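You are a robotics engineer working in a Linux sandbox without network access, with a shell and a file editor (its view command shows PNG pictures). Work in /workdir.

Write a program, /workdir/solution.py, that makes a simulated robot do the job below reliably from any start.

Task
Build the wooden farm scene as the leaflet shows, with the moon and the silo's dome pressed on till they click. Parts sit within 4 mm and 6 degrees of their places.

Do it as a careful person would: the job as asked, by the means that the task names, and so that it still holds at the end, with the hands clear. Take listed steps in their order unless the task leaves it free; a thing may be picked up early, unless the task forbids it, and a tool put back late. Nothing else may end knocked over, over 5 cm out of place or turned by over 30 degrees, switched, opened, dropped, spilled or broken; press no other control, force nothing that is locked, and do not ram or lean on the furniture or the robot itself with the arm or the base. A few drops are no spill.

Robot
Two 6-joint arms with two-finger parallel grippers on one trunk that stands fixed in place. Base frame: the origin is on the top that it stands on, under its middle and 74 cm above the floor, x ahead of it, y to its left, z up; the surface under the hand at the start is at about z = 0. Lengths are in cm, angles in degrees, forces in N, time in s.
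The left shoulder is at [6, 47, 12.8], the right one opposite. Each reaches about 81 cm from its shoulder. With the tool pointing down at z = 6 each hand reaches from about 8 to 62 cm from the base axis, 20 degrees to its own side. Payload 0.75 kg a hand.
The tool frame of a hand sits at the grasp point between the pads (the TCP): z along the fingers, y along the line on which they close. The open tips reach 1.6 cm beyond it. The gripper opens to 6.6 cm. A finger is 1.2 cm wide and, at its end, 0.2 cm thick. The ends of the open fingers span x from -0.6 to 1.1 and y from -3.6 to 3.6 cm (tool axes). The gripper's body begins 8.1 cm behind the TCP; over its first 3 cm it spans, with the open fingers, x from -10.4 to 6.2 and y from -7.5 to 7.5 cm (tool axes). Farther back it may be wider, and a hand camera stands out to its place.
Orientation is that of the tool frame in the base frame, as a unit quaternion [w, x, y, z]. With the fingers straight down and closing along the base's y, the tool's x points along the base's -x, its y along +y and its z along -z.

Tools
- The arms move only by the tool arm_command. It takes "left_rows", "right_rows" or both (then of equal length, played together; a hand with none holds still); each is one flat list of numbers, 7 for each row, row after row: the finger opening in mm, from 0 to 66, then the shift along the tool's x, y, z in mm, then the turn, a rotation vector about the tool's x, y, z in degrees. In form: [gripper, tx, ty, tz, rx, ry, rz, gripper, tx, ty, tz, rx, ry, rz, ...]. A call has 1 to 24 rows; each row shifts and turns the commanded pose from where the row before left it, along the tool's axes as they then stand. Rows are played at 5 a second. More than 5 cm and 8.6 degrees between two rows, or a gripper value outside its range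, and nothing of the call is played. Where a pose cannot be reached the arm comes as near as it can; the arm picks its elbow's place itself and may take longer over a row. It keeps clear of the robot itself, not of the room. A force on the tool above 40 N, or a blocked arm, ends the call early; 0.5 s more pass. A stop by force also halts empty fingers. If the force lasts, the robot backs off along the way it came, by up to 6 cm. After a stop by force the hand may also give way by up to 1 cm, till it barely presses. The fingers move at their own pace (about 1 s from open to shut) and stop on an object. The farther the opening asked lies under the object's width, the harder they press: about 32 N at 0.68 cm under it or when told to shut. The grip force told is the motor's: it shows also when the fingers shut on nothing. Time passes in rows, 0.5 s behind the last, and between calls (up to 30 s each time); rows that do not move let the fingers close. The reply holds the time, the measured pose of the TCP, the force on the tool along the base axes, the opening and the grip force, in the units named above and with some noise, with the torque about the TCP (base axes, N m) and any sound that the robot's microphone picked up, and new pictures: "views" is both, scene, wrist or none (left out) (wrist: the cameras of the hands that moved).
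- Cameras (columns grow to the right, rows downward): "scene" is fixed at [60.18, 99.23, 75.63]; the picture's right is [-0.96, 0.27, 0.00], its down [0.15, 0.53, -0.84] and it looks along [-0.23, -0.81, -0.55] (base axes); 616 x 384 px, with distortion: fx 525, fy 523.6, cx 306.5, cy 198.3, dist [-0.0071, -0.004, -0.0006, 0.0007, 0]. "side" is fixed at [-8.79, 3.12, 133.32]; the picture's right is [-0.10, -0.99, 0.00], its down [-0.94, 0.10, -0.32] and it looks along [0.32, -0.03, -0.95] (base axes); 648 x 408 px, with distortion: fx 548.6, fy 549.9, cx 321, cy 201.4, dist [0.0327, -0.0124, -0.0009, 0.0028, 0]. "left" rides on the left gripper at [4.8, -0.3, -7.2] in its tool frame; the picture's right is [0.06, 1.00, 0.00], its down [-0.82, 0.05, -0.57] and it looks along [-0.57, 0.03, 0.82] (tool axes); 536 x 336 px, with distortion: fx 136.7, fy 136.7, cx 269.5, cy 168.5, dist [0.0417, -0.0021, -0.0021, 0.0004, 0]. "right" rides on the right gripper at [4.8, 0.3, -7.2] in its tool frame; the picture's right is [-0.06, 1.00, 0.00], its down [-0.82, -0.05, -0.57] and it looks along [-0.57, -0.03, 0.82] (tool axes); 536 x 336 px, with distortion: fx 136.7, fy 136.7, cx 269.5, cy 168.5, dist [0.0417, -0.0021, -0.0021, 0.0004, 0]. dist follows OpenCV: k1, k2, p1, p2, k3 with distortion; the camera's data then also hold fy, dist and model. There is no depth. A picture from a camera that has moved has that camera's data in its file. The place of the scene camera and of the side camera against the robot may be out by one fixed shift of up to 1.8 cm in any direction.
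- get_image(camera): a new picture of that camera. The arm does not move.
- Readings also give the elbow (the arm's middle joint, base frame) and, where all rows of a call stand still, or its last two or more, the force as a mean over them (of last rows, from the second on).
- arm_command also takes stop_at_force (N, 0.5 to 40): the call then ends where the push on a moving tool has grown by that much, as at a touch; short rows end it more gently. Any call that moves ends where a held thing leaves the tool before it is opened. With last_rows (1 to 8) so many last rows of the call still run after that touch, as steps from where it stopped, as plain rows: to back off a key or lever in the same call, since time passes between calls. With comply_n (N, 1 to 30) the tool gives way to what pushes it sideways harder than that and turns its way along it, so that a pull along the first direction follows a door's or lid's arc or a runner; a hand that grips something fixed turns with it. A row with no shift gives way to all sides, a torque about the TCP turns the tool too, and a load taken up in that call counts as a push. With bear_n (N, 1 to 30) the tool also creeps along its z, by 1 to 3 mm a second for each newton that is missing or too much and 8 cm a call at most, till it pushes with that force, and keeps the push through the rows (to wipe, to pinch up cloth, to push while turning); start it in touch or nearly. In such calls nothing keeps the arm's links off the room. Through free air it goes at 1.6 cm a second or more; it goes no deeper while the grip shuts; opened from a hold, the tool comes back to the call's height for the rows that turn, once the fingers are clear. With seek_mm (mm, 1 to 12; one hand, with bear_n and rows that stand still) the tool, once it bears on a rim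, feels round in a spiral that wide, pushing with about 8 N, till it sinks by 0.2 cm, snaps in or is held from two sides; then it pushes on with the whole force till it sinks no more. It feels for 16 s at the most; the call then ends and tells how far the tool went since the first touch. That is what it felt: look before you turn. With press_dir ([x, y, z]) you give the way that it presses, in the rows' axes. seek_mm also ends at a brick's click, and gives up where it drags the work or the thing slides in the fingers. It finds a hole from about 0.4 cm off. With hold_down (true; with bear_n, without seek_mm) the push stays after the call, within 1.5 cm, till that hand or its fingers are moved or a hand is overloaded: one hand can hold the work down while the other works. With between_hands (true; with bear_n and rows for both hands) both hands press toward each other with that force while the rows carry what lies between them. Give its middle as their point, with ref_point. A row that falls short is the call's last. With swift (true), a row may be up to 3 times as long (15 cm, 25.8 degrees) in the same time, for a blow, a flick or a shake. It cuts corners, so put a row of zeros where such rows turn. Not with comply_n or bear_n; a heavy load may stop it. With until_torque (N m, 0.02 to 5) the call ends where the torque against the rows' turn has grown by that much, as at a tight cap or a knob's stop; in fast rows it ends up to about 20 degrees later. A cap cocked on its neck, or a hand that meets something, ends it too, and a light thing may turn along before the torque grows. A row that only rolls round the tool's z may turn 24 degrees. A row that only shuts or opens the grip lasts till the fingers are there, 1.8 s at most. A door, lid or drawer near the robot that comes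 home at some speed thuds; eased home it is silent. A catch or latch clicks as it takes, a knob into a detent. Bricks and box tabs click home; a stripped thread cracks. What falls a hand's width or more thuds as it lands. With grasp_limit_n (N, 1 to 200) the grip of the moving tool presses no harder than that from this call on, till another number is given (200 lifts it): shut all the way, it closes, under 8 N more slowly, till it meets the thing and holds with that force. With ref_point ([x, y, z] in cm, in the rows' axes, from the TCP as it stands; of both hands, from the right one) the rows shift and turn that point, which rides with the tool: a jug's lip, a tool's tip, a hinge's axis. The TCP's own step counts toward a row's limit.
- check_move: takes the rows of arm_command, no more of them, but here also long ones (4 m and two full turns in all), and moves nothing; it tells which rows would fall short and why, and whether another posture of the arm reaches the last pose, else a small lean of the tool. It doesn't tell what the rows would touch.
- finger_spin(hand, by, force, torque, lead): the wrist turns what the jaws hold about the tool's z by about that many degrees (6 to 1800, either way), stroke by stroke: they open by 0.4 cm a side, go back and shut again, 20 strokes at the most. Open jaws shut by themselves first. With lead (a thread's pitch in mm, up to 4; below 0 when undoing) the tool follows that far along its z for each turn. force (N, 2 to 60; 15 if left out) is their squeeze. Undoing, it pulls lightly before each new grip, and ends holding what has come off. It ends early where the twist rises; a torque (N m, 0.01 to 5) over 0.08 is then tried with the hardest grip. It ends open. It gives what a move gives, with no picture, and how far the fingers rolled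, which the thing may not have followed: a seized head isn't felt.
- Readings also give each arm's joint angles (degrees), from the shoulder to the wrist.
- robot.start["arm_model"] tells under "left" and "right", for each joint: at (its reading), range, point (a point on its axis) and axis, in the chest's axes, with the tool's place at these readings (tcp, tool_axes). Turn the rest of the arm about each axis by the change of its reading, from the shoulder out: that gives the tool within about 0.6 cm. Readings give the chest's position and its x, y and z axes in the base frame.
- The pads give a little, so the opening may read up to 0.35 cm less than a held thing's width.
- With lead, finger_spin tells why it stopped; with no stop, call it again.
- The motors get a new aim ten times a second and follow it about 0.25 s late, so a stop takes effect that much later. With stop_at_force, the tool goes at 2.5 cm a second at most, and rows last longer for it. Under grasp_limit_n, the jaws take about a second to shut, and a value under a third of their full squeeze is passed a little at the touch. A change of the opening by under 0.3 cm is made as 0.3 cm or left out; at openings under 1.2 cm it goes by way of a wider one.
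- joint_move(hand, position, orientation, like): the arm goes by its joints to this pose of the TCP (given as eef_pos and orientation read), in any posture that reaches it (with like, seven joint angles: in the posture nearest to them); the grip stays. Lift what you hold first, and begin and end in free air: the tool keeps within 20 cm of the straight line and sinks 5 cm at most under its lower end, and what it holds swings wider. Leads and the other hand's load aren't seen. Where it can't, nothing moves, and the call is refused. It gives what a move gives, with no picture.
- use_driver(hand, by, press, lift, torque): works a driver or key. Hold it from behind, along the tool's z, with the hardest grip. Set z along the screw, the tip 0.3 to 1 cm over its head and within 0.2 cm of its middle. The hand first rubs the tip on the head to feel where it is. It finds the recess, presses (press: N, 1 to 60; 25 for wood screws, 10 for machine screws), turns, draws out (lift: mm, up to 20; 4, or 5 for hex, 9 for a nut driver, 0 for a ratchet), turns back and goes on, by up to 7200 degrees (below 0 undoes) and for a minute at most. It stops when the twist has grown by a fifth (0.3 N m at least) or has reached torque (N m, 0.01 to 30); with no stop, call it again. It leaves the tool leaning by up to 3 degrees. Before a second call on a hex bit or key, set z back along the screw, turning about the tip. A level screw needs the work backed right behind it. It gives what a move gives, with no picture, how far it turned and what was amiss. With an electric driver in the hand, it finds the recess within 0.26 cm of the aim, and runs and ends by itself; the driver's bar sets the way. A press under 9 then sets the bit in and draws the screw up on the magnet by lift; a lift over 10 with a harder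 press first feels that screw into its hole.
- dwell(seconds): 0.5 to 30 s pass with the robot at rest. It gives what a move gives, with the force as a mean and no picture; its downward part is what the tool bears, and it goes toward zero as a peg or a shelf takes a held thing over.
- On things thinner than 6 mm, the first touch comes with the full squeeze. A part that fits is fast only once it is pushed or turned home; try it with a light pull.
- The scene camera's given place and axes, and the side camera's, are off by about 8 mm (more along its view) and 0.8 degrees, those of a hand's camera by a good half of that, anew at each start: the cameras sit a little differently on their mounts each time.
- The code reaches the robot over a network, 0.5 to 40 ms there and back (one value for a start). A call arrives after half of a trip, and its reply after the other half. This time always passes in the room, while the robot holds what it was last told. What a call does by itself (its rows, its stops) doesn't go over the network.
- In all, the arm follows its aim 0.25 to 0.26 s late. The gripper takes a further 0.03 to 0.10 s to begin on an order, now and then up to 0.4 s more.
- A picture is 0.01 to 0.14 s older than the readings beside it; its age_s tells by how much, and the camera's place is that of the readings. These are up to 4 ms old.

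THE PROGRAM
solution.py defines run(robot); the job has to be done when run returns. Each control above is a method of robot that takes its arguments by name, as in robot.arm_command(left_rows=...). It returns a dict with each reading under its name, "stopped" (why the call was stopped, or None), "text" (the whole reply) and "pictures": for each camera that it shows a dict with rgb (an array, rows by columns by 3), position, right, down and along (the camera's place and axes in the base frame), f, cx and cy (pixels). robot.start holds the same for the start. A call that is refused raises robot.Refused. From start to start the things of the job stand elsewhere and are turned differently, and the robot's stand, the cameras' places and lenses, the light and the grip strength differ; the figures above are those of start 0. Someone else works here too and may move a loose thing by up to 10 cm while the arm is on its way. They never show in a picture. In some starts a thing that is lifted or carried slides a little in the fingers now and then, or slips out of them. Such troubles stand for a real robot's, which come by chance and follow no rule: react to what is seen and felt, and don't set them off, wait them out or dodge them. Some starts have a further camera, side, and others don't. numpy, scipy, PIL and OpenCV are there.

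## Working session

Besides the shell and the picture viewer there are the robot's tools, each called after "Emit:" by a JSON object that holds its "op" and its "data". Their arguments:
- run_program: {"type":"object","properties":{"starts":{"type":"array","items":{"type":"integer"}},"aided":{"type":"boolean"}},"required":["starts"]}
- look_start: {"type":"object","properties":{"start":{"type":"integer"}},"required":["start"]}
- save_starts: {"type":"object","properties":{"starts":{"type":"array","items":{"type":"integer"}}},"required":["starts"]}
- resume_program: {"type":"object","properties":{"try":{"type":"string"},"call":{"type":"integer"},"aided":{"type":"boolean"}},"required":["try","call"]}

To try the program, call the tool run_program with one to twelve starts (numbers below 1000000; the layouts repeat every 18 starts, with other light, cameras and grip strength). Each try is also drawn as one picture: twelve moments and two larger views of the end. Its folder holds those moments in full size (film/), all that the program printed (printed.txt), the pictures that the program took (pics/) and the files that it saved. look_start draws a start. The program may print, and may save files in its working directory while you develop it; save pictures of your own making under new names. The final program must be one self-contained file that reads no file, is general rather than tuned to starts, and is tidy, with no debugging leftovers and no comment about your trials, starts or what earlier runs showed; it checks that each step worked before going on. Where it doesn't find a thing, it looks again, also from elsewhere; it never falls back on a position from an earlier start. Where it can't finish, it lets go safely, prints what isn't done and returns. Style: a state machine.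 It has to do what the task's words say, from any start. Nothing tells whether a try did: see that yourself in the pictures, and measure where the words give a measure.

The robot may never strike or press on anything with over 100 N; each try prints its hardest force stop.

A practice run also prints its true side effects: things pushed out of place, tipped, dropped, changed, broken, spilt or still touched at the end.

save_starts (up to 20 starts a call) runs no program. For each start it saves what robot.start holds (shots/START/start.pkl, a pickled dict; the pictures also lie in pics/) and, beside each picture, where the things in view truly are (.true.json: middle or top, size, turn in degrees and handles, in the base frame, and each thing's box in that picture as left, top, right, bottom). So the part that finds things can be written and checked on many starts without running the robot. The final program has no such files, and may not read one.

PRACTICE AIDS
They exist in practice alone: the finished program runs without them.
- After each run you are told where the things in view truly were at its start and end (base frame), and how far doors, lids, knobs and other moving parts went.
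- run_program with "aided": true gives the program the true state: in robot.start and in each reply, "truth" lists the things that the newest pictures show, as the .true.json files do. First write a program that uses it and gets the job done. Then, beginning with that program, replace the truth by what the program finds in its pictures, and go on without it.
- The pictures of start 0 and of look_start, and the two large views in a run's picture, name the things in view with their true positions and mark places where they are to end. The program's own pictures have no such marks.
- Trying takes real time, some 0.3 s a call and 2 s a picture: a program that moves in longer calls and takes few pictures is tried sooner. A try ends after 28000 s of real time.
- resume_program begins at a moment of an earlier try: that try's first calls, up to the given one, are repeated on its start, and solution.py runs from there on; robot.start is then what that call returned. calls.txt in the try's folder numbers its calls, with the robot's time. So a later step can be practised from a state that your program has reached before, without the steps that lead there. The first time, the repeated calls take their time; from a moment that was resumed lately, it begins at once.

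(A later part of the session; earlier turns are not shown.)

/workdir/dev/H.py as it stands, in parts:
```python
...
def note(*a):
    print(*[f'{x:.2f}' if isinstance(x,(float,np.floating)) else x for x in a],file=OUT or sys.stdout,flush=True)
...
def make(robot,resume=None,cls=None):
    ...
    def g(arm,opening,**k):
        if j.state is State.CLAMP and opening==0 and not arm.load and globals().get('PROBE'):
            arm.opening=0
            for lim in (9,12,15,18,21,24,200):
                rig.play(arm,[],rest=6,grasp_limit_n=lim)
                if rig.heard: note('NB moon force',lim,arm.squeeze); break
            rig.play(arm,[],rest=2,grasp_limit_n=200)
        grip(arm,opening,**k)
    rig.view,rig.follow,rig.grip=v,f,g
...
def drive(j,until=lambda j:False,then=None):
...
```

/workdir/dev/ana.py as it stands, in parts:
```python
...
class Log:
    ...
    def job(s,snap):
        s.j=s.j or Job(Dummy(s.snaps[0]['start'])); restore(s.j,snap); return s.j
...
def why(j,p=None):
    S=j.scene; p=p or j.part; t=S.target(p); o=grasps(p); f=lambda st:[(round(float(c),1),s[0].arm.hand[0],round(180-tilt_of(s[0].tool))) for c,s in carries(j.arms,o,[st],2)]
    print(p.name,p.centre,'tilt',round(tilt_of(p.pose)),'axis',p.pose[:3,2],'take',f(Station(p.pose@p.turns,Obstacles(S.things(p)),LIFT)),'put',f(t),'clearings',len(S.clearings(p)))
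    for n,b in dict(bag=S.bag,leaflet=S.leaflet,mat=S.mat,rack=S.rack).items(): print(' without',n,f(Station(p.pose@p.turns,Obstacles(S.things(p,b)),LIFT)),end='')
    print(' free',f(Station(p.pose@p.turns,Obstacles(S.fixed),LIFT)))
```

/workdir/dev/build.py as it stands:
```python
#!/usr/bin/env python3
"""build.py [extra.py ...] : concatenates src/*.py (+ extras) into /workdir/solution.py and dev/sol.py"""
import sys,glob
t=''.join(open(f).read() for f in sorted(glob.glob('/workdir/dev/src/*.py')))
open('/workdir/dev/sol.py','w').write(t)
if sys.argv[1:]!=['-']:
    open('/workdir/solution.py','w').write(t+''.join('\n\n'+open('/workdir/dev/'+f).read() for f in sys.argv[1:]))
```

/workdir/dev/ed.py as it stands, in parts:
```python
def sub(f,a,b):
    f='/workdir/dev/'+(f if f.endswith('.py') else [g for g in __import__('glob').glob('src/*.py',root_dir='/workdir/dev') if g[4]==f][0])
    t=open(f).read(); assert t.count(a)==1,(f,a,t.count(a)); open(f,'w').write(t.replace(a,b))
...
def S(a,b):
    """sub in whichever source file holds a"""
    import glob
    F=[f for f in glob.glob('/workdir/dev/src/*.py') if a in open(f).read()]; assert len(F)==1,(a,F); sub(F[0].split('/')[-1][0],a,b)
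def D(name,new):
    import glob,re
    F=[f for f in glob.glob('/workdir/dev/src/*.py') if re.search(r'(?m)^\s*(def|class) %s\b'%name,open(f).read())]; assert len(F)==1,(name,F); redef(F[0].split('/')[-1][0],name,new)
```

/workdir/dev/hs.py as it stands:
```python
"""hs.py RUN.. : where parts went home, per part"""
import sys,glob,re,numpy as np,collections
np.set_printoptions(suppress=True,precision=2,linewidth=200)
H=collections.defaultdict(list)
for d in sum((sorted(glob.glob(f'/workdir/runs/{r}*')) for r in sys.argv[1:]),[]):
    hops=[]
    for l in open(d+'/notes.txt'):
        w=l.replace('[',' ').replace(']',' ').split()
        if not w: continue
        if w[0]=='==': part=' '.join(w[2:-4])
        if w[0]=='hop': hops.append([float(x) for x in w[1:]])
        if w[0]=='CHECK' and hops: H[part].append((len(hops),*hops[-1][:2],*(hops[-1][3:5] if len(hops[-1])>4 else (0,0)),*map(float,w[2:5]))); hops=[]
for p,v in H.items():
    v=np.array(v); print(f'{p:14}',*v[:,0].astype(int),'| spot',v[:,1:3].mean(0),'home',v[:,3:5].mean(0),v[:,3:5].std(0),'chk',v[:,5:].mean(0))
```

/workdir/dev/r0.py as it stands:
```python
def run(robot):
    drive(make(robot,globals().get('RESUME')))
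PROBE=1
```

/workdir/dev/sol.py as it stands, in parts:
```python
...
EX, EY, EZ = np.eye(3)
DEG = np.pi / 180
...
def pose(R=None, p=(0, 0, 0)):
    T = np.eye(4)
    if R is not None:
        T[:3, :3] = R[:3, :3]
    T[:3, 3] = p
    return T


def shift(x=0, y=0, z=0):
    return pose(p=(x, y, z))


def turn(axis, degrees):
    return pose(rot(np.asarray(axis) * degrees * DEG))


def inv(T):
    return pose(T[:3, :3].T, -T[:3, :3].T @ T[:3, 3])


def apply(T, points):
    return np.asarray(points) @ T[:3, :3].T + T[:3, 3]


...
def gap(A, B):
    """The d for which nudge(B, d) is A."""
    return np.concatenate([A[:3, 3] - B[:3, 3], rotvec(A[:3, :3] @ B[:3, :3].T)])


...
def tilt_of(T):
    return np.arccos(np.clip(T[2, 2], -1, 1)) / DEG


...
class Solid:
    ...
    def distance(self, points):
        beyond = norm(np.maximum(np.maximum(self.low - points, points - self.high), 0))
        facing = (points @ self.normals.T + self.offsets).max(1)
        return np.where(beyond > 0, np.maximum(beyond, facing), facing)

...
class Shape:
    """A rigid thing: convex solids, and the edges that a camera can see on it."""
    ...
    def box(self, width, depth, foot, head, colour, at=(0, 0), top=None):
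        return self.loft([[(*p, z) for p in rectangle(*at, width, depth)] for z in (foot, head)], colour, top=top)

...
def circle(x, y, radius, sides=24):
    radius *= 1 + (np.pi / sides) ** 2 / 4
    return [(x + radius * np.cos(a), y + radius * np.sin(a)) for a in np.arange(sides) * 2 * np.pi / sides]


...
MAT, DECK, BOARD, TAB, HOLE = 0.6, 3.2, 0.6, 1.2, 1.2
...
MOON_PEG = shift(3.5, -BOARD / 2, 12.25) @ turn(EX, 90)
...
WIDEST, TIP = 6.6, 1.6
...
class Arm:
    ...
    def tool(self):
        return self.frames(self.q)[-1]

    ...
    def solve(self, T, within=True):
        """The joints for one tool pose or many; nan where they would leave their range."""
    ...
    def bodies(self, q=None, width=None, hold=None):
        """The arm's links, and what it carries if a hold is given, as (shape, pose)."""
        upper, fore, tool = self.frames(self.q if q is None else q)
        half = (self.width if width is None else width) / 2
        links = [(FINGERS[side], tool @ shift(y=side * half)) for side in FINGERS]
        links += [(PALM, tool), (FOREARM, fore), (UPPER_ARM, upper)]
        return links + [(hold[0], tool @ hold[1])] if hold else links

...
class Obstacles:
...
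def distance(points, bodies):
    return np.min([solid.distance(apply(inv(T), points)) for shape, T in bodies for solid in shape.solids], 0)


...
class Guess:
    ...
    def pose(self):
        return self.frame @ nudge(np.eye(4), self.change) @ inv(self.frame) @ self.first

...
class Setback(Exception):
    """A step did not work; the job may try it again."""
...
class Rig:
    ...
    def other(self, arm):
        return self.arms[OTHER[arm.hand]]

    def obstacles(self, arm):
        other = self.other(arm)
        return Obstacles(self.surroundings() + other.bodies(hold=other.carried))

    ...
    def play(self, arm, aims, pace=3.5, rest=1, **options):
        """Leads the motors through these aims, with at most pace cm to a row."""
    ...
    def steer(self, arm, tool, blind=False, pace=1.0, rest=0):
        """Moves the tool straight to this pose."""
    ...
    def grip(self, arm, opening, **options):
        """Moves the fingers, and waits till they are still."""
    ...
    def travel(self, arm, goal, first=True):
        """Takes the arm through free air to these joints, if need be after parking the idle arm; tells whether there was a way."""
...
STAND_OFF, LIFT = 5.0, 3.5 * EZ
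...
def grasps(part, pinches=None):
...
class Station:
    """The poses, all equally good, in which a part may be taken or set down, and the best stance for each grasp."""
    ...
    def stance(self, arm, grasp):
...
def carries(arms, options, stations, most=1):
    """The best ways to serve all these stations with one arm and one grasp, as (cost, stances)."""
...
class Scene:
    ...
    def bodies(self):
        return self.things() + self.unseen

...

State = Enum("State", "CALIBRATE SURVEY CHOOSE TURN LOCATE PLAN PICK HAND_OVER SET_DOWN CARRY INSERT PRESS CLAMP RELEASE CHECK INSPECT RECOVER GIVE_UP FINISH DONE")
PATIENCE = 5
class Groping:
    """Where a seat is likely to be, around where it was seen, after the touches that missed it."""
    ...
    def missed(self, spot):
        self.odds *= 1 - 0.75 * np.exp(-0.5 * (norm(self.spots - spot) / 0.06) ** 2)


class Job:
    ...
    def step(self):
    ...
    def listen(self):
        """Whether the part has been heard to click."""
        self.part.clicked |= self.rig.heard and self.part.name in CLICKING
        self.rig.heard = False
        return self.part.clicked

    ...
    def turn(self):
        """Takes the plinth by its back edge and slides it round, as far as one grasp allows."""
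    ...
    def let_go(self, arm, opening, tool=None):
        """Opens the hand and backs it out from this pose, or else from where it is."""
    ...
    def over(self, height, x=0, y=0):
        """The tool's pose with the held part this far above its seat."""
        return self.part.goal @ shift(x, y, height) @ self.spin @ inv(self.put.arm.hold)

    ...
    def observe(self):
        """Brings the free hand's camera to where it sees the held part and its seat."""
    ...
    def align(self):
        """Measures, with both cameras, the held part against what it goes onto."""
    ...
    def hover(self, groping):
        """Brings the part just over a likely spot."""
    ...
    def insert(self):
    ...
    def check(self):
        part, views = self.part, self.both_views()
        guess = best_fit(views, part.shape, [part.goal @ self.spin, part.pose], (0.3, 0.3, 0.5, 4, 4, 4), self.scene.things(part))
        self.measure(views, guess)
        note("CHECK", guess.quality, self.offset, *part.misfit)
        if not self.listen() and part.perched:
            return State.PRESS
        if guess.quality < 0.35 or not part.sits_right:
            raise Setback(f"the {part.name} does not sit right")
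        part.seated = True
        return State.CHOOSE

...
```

View /tmp/a.png

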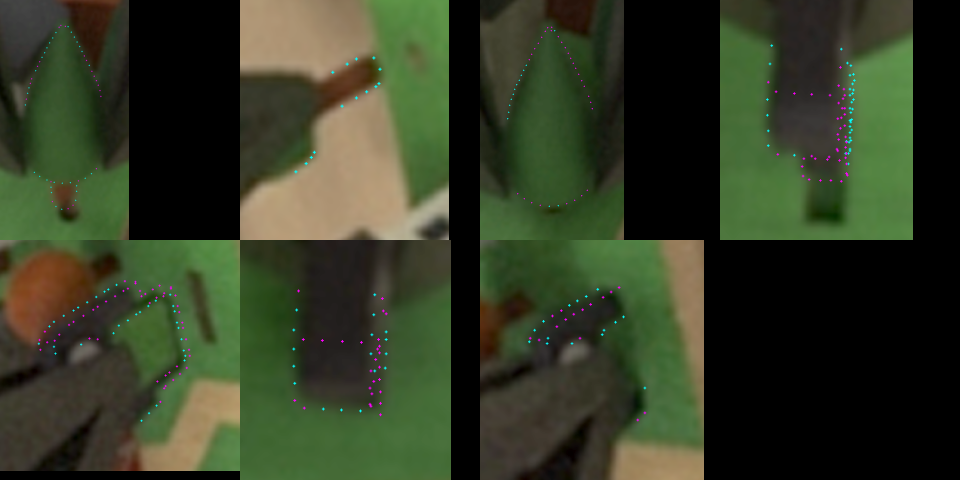

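```bash
cd /workdir/dev; python3 - <<'E'
from ed import *
S('''        if guess.quality < 0.35:
            raise Setback(f"the {part.name} is not seen in the hand")''','''        if guess.quality < 0.28:
            raise Setback(f"the {part.name} is not seen in the hand")''')
S('mat = Shape().box(80, 34, 0, MAT,','mat = Shape().box(80, 34, -2, MAT,')
S('''    def target(self, part):''','''    def source(self, part, things):
        """The resting part amid these things, with the ground at the height at which the part was measured."""
        ground = self.fixed[0][0], self.mat.shape
        rise = distance(apply(part.pose, part.shape.corners), [thing for thing in things if thing[0] in ground]).min()
        things = [(shape, shift(z=min(rise, 0.4) * (shape in ground)) @ T) for shape, T in things]
        return Station(part.pose @ part.turns, Obstacles(things), LIFT)

    def target(self, part):''')
S("[Station(part.pose @ part.turns, target.obstacles, LIFT), target])","[self.source(part, target.obstacles.bodies), target])")
S("source = Station(part.pose @ part.turns, obstacles, LIFT)","source = self.source(part, obstacles.bodies)")
S("stations.insert(0, Station(part.pose @ part.turns, obstacles, LIFT))","stations.insert(0, self.source(part, obstacles.bodies))")
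D('clamp_stance','''
    def clamp_stance(self, arm, bodies, spots=((0, 0),)):
        """How this arm can get its fingers round the sky and one of these spots of the moon, clear of these bodies."""
        sky = self.parts["sky"]
        station = Station([sky.pose], Obstacles(self.scene.things(sky, self.parts["moon"]) + bodies), 0 * EZ)
        found = carries([arm], grasps(sky, [(apply(MOON_PEG, (*spot, 1)), EY, 4.2) for spot in spots]), [station])
        return found[0][1][0] if found else None
''')
E
python3 build.py H.py r0.py; cat > x.py <<'E'
from ana import *
L=Log('034_start71'); j=L.job([s for s in L.snaps if s['state']=='PLAN' and s['calls']==784][0]); j.step()
L=Log('034_start66'); j=L.job([s for s in L.snaps if s['state']=='PLAN' and s['calls']==269][0]); j.step()
for r in (57,63,66,68,71):
    L=Log(f'034_start{r}'); j=L.job([s for s in L.snaps if s['state']=='CLAMP'][0]); arm=[a for a in j.arms if a.load][0]; h=j.rig.other(arm); sky=j.parts['sky']
    home=arm.tool@inv(j.part.pose@inv(arm.hold))@j.part.pose@shift(z=-2)@inv(arm.hold)
    s=j.clamp_stance(h,arm.bodies(arm.solve(home,within=False)))
    t=time.time(); s2=j.clamp_stance(arm,h.bodies(h.solve(s.tool),2.05),circle(0,0,1.4,8))
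    f=lambda s:s and (s.arm.hand,round(s.cost,1),s.opening,apply(inv(sky.pose@MOON_PEG)@s.tool,(.3,0,TIP)),(inv(sky.pose@MOON_PEG)@s.tool)[:2,2])
    print(f(s),f(s2),round(time.time()-t))
E
python3 x.py; python3 hs.py 034 | tail -22
```

```text
plan right right False 2.70 9.14 5.10
SETBACK PLAN moon no hand can bring the moon to its place 
('left', np.float64(1.1), 6.4, array([ 0.23, -0.33,  1.  ]), array([ 0.45, -0.89])) ('right', np.float64(1.1), 6.4, array([ 0.07, -1.91,  1.  ]), array([-0.71, -0.71])) 1
('left', np.float64(1.3), 6.4, array([ 0.19, -0.35,  1.  ]), array([ 0.59, -0.81])) ('right', np.float64(1.0), 6.4, array([-0.32, -1.7 ,  1.  ]), array([-0.71, -0.71])) 1
('left', np.float64(1.4), 6.4, array([ 0.19, -0.35,  1.  ]), array([ 0.59, -0.81])) ('right', np.float64(1.0), 6.4, array([-0.32, -1.7 ,  1.  ]), array([-0.71, -0.71])) 1
('left', np.float64(1.1), 6.4, array([ 0.23, -0.33,  1.  ]), array([ 0.45, -0.89])) ('right', np.float64(1.1), 6.4, array([ 0.07, -1.91,  1.  ]), array([-0.71, -0.71])) 1
('left', np.float64(1.3), 5.4, array([ 0.23, -0.33,  1.  ]), array([ 0.45, -0.89])) ('right', np.float64(1.1), 6.4, array([ 0.07, -1.91,  1.  ]), array([-0.71, -0.71])) 1
sky            4 1 1 1 2 2 3 7 2 1 2 | spot [-0.05  0.01] home [0.08 0.2 ] [0.09 0.09] chk [ 0.01  0.05 -0.1 ]
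moon           1 1 1 1 2 3 1 1 2 2 1 | spot [-0.01 -0.01] home [0. 0.] [0. 0.] chk [-0.   -0.03  0.03]
wide hill      1 1 1 1 1 1 1 1 1 1 1 | spot [-0.06 -0.06] home [0.1  0.18] [0.04 0.07] chk [ 0.01  0.02 -0.14]
ploughed hill  2 1 1 1 2 1 2 1 1 1 1 | spot [ 0.04 -0.05] home [-0.04  0.03] [0.04 0.05] chk [ 0.01  0.04 -0.04]
green hill     1 1 1 1 1 1 1 1 4 1 1 | spot [-0.06 -0.04] home [0.02 0.09] [0.05 0.04] chk [ 0.01  0.03 -0.15]
house          1 1 1 1 1 1 1 2 1 1 1 | spot [ 0.04 -0.03] home [-0.02  0.04] [0.04 0.06] chk [ 0.02  0.02 -0.03]
silo           1 1 1 1 1 3 3 1 1 1 2 | spot [ 0.05 -0.04] home [-0.04  0.06] [0.05 0.05] chk [ 0.01  0.   -0.  ]
barn           1 1 1 1 1 2 1 1 1 1 1 | spot [ 0.01 -0.01] home [-0.03  0.05] [0.05 0.02] chk [-0.    0.03 -0.04]
house roof     1 2 1 1 2 1 1 1 1 2 1 | spot [ 0.08 -0.02] home [0.01 0.01] [0.05 0.04] chk [ 0.04 -0.01  0.06]
dome           2 3 1 1 1 1 1 2 2 1 | spot [0.04 0.05] home [-0.13 -0.05] [0.07 0.03] chk [ 0.01 -0.02  0.06]
barn roof      1 1 1 6 1 1 1 1 1 2 2 | spot [ 0.07 -0.02] home [-0.08  0.02] [0.07 0.05] chk [-0.   -0.03  0.07]
tall fir       1 1 1 1 1 1 1 1 1 1 1 | spot [ 0.03 -0.03] home [-0.1  0.1] [0.05 0.05] chk [ 0.01 -0.   -0.09]
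left fir       1 2 2 1 6 1 5 2 1 1 2 | spot [ 0.06 -0.04] home [-0.04  0.06] [0.03 0.03] chk [-0.   -0.   -0.16]
right fir      1 1 1 1 1 1 1 1 1 6 1 | spot [ 0.06 -0.03] home [-0.07  0.07] [0.05 0.04] chk [ 0.02 -0.02 -0.15]
autumn tree    5 1 1 1 1 1 1 1 1 2 3 | spot [ 0.05 -0.03] home [0.   0.04] [0.03 0.05] chk [ 0.03  0.03 -0.23]
cow            1 2 1 1 2 4 1 2 1 1 2 | spot [-0.06 -0.04] home [0.06 0.  ] [0.04 0.04] chk [ 0.04  0.06 -0.16]
left fence     1 1 1 1 1 1 1 1 1 1 1 | spot [-0.05 -0.03] home [ 0.03 -0.  ] [0.03 0.03] chk [ 0.16 -0.01 -0.09]
right fence    1 1 1 1 1 1 1 3 2 4 5 | spot [-0.08 -0.04] home [0.   0.03] [0.03 0.03] chk [-0.03  0.03 -0.13]
```

```bash
cd /workdir/dev; python3 - <<'E'
from ed import *
D('clamp','''
    def straddle(self, stance):
        if not stance or not self.rig.travel(stance.arm, stance.arm.solve(stance.tool @ shift(z=-8))):
            raise Setback("a hand cannot get round the moon")
        self.rig.grip(stance.arm, WIDEST)
        for back in (8, 5, 3, 1.5, 0.6, 0):
            self.rig.steer(stance.arm, stance.tool @ shift(z=-back))
        return stance

    def clamp(self):
        """The moon tips the sky back in its slot, and the free hand closes gently on the two, till the peg enters."""
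        part, sky, rig, arm = self.part, self.part.carrier, self.rig, self.put.arm
        helper = rig.other(arm)
        for _ in range(3):
            self.observe()
            self.align()
            sky.pose = sky.pose @ turn(EX, -1.5 - gap(inv(sky.goal) @ sky.pose, np.eye(4))[3] / DEG)
            rig.steer(arm, self.over(part.depth + 0.9))
            self.jaws = self.straddle(self.clamp_stance(helper, arm.bodies(arm.solve(self.over(0), within=False))))
            groping = Groping((0, -0.02))
            for _ in range(6):
                self.hover(groping)
                spot = self.offset
                for opening in (2.9, 2.55, 2.2):
                    rig.grip(helper, opening)
                note("hop", spot - [0, 0, part.depth], helper.width)
                if helper.width < 2.3:
                    return State.SQUEEZE
                groping.missed(spot[:2])
                rig.grip(helper, self.jaws.opening)
                rig.steer(arm, self.over(part.depth + 0.9), blind=True)
            rig.steer(arm, self.over(part.depth + 1.6))
            self.let_go(helper, self.jaws.opening, self.jaws.tool)
            sky.pose = sky.pose @ turn(EX, 1.5)
        raise Setback("the moon does not go onto its peg")
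''')
D('squeeze','''
    def squeeze(self):
        """Presses the moon and the sky together between the fingers, if need be of both hands, so that the plinth feels no push."""
        rig, arm, helper = self.rig, self.put.arm, self.jaws.arm
        rig.grip(helper, 0)
        note("clamped" if self.listen() else "NB no snap", helper.width, helper.squeeze)
        self.let_go(arm, self.put.opening)
        self.scene.held = None
        if not self.listen():
            second = self.straddle(self.clamp_stance(arm, helper.bodies(), circle(0, 0, 1.3, 8)))
            rig.grip(arm, 0)
            note("NB second", self.listen(), arm.width, helper.width)
            self.let_go(arm, second.opening, second.tool)
        self.let_go(helper, self.jaws.opening, self.jaws.tool)
        self.part.carrier.pose = self.part.carrier.goal
        return State.CHECK
''')
S("PRESS CLAMP RELEASE","PRESS CLAMP SQUEEZE RELEASE")
S("if guess.quality < 0.35 or not part.sits_right:","if not part.sits_right or (guess.quality < 0.35 and not part.clicked):")
sub('H.py','''        if j.state is State.CLAMP and opening==0 and not arm.load and globals().get('PROBE'):
            arm.opening=0
            for lim in (9,12,15,18,21,24,200):
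                rig.play(arm,[],rest=6,grasp_limit_n=lim)
                if rig.heard: note('NB moon force',lim,arm.squeeze); break
            rig.play(arm,[],rest=2,grasp_limit_n=200)
        grip(arm,opening,**k)''','''        if globals().get('WEAK') and j.state is State.SQUEEZE: k=dict(grasp_limit_n=200 if opening else WEAK)
        grip(arm,opening,**k)''')
E
cat > r0.py <<'E'
def run(robot):
    drive(make(robot,globals().get('RESUME')))
E
cat > r2.py <<'E'
WEAK=15
def run(robot):
    drive(make(robot,globals().get('RESUME')),lambda j:j.state is State.LOCATE and j.part.name=='wide hill')
E
python3 build.py H.py r2.py; ./w 034_start66 215 290 "^(?!located|plan|SETB|grip|down)"; cat > x.py <<'E'
from ana import *
L=Log('034_start66')
for sn in [s for s in L.snaps if s['state']=='PLAN' and s['part']=='moon']:
    j=L.job(sn); why(j); S=j.scene
    print([(round(float(c),1),s[0].arm.hand[0],round(180-tilt_of(s[0].tool))) for c,s in carries(j.arms,grasps(j.part),[S.source(j.part,S.things(j.part))],2)])
E
python3 x.py | grep -v without
```

```text
located 0.68 [-0.05 0.03 0.01 -0.02 -0.15 1.49]
plan right right True 9.49 27.00 5.60
grip 3.24 26.80 [0.01 0.1 0.05 -0.33 0.28 -0.13]
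down [0.16 -0.01 0.12]
down [0.17 0.05 0.2]
down [0.17 0.03 -0.]
down [0.17 0.02 -0.19]
down [0.17 0.01 -0.39]
down [0.17 0.01 -0.59]
located 0.65 [-0.1 -0.09 -0.22 0.61 -0.4 0.58]
SETBACK PLAN moon no hand can bring the moon to its place 
located 0.68 [-0.06 -0.02 0. -0.08 -0.22 -2.31]
plan right right False 3.62 97.75 5.60
grip 3.24 27.40 [0.12 0.09 0.21 -0.46 -0. 0.02]
moon [ 11.87 -34.88   0.46] tilt 0 axis [-0.  0.  1.] take [(3.4, 'r', 27), (3.5, 'r', 36)] put [(2.2, 'r', 90), (2.2, 'l', 90)] clearings 96
[(2.7, 'r', 36), (2.8, 'r', 27)]
moon [17.83 -6.83  0.5 ] tilt 179 axis [-0.    0.02 -1.  ] take [(4.4, 'r', 1), (4.7, 'l', 1)] put [(2.2, 'r', 90), (2.2, 'l', 90)] clearings 288
[(3.4, 'r', 1), (3.5, 'l', 1)]
moon [17.81 -6.82  0.54] tilt 0 axis [-0.  0.  1.] take [(2.4, 'r', 0), (2.5, 'r', 0)] put [(2.2, 'l', 90), (2.2, 'r', 90)] clearings 96
[(2.2, 'r', 0), (2.3, 'l', 0)]
```

```bash
cd /workdir/dev; ls; wc -l src/*; cat build.py H.py r0.py r2.py
```

```text
H.py
R.py
ana.py
b
build.py
c1.py
c2.py
cams3.pkl
cap.py
col.pkl
d1.py
d2.py
data.py
e1.py
e2.py
e3.py
e4.py
e5.py
ed.py
explib.py
f1.py
f2.py
found.pkl
g1.py
hp
hq.py
hs.py
k1.py
k2.py
k3.py
k4.py
kcal.pkl
kin.py
l1.py
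l2.py
m1.py
mfit.py
n
o1.py
o2.py
o3.py
o4.py
p1.py
plinth.pkl
r0.py
r1.py
r2.py
res.py
sfit.py
sol.py
src
sv.py
t1.py
t2.py
t3.py
tones.py
util.py
w
x.py
y.py
   228 src/a_base.py
   228 src/b_kit.py
   228 src/c_arm.py
   435 src/d_see.py
   192 src/e_rig.py
   153 src/f_plan.py
   182 src/g_scene.py
   642 src/h_job.py
  2288 total
#!/usr/bin/env python3
"""build.py [extra.py ...] : concatenates src/*.py (+ extras) into /workdir/solution.py and dev/sol.py"""
import sys,glob
t=''.join(open(f).read() for f in sorted(glob.glob('/workdir/dev/src/*.py')))
open('/workdir/dev/sol.py','w').write(t)
if sys.argv[1:]!=['-']:
    open('/workdir/solution.py','w').write(t+''.join('\n\n'+open('/workdir/dev/'+f).read() for f in sys.argv[1:]))
# dev harness
import pickle, time, sys, traceback, base64
np.set_printoptions(suppress=True, linewidth=220, precision=2)
DEGS=np.array([1,1,1,DEG,DEG,DEG]); OUT=None; JOB=None; PICS=[]; FITS=[]; MOVES=[]; CALLS=[0]; TRUTH=[]
def note(*a):
    print(*[f'{x:.2f}' if isinstance(x,(float,np.floating)) else x for x in a],file=OUT or sys.stdout,flush=True)
class Spy:
    def __init__(s,r): s.r=r; s.start=r.start; s.Refused=r.Refused; s.last=None
    def __getattr__(s,n):
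        def f(**k):
            CALLS[0]+=1; r=getattr(s.r,n)(**k); s.last=r
            odd=[l for l in r['text'].split('\n') if l.strip() and not l.startswith(('time_s','left_','right_','chest','picture','left joints','right joints'))] if n!='get_image' else []
            if odd: MOVES.append(('text',CALLS[0],odd))
            if r.get('stopped'): note('STOPPED',CALLS[0],r['stopped'])
            return r
        return f
def snapshot(j):
    s=j.scene; nm=lambda p:p and p.name
    return dict(calls=CALLS[0],state=j.state.name,part=nm(j.part),held=nm(s.held),bodies={k:getattr(s,k).pose for k in('plinth','rack','mat','leaflet','bag')},
      parts={n:{k:v for k,v in vars(p).items() if k in('pose','seated','clicked','faced')} for n,p in s.parts.items()},
      arms={a.hand:{k:(nm(v) if k=='load' else v and vars(v) if k=='grasp' else v) for k,v in vars(a).items()} for a in j.arms})
def restore(j,d):
    j.calibrated=True; s=j.scene; P=s.parts; CALLS[0]=d['calls']; j.state=State[d['state']]; j.part=P.get(d['part']); s.held=P.get(d['held']); s.unseen=s.unseen[:1] if d['state']=='SURVEY' else []
    for k,v in d['bodies'].items(): getattr(s,k).pose=v
    for n,v in d['parts'].items(): vars(P[n]).update(v)
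    for a in j.arms: vars(a).update(d['arms'][a.hand]); a.load=P.get(a.load); a.grasp=Grasp(a.grasp['tool'],a.grasp['pinch']) if isinstance(a.grasp,dict) else None
_fit=fit
def fit(views,guesses,*a,**k):
    r=_fit(views,guesses,*a,**k)
    if sys._getframe(1).f_code.co_name not in('search','attempt','best_fit'): keep(guesses)
    return r
_best_fit=best_fit
def best_fit(*a,**k):
    g=_best_fit(*a,**k); keep([g]); return g
def keep(guesses):
        FITS.append(dict(calls=CALLS[0],by=sys._getframe(2).f_code.co_name,part=JOB and JOB.part and JOB.part.name,poses=[g.pose for g in guesses],
          edges=[[(getattr(e.view,'no',-1),np.float32(e.at+e.across*(e.miss-e.left)[:,None]),(e.weight>.3)&(abs(e.left)<.8)) for e in g.edges] for g in guesses]))
def make(robot,resume=None,cls=None):
    global JOB,OUT
    OUT=open('notes.txt','w'); spy=Spy(robot)
    if resume:
        d=pickle.loads(base64.b64decode(resume)); spy.start=d['start']; spy.joint_move=lambda **k:None
    j=JOB=(cls or Job)(spy); rig=j.rig; spy.__dict__.pop('joint_move',None)
    if resume: restore(j,d)
    view,follow=rig.view,rig.follow
    def v(arm,picture=None,**k):
        if picture is None:
            r=spy.get_image(camera=arm.hand); picture=r['pictures'][arm.hand]; TRUTH.append((CALLS[0],r.get('truth')))
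        w=view(arm,picture,**k); w.no=len(PICS)
        PICS.append(dict(calls=CALLS[0],hand=arm.hand,pic={**picture,'rgb':cv2.imencode('.jpg',picture['rgb'],[cv2.IMWRITE_JPEG_QUALITY,98,cv2.IMWRITE_JPEG_SAMPLING_FACTOR,cv2.IMWRITE_JPEG_SAMPLING_FACTOR_444])[1]},snap=snapshot(j))); return w
    def f(arm,path,blind=False,*a,**k):
        try: follow(arm,path,blind,*a,**k)
        finally:
            p=arm.load; MOVES.append(('move',CALLS[0],j.state.name,arm.hand,blind,arm.lag,arm.q-arm.meant,arm.force,arm.width,gap(inv(p.goal)@p.pose,np.eye(4))/DEGS if p is not None and hasattr(p,'seat') else None,arm.aim,arm.motors,arm.drag,arm.q,p is not None))
    grip=rig.grip
    def g(arm,opening,**k):
        if globals().get('WEAK') and j.state is State.SQUEEZE: k=dict(grasp_limit_n=200 if opening else WEAK)
        grip(arm,opening,**k)
    rig.view,rig.follow,rig.grip=v,f,g
    return j
def drive(j,until=lambda j:False,then=None):
    snaps=[]; st={k:v for k,v in j.rig.robot.start.items() if k not in('truth','arm_model','text')}; st['pictures']={h:{k:v for k,v in st['pictures'][h].items() if k!='rgb'} for h in HANDS}
    try:
        while True:
            snaps.append({**snapshot(j),'start':st})
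            if j.state is State.DONE or until(j): break
            if j.state is State.GIVE_UP and j.part and not any(a.load for a in j.arms) and j.part.name!='sky':
                note('SKIP',j.part.name)
                for p in j.parts.values():
                    if p is j.part or p.carrier is j.part: p.seated=True; p.pose=shift(z=-50) if p.pose is None else p.pose; p.carrier=Body(None,p.carrier.pose if p.carrier.pose is not None else np.eye(4))
                j.state=State.CHOOSE
            note(f'== {j.state.name} {j.part and j.part.name} call {CALLS[0]} cpu {time.process_time():.0f}'); j.step()
        if then: then(j)
    except Exception: note(traceback.format_exc()[-900:])
    finally:
        for k in range(0,len(PICS),150): pickle.dump(PICS[k:k+150],open(f'log{k:04d}.pkl','wb'))
        pickle.dump(dict(fits=FITS,moves=MOVES,snaps=snaps,truth=TRUTH),open('log.pkl','wb'))
def run(robot):
    drive(make(robot,globals().get('RESUME')))
WEAK=15
def run(robot):
    drive(make(robot,globals().get('RESUME')),lambda j:j.state is State.LOCATE and j.part.name=='wide hill')
```

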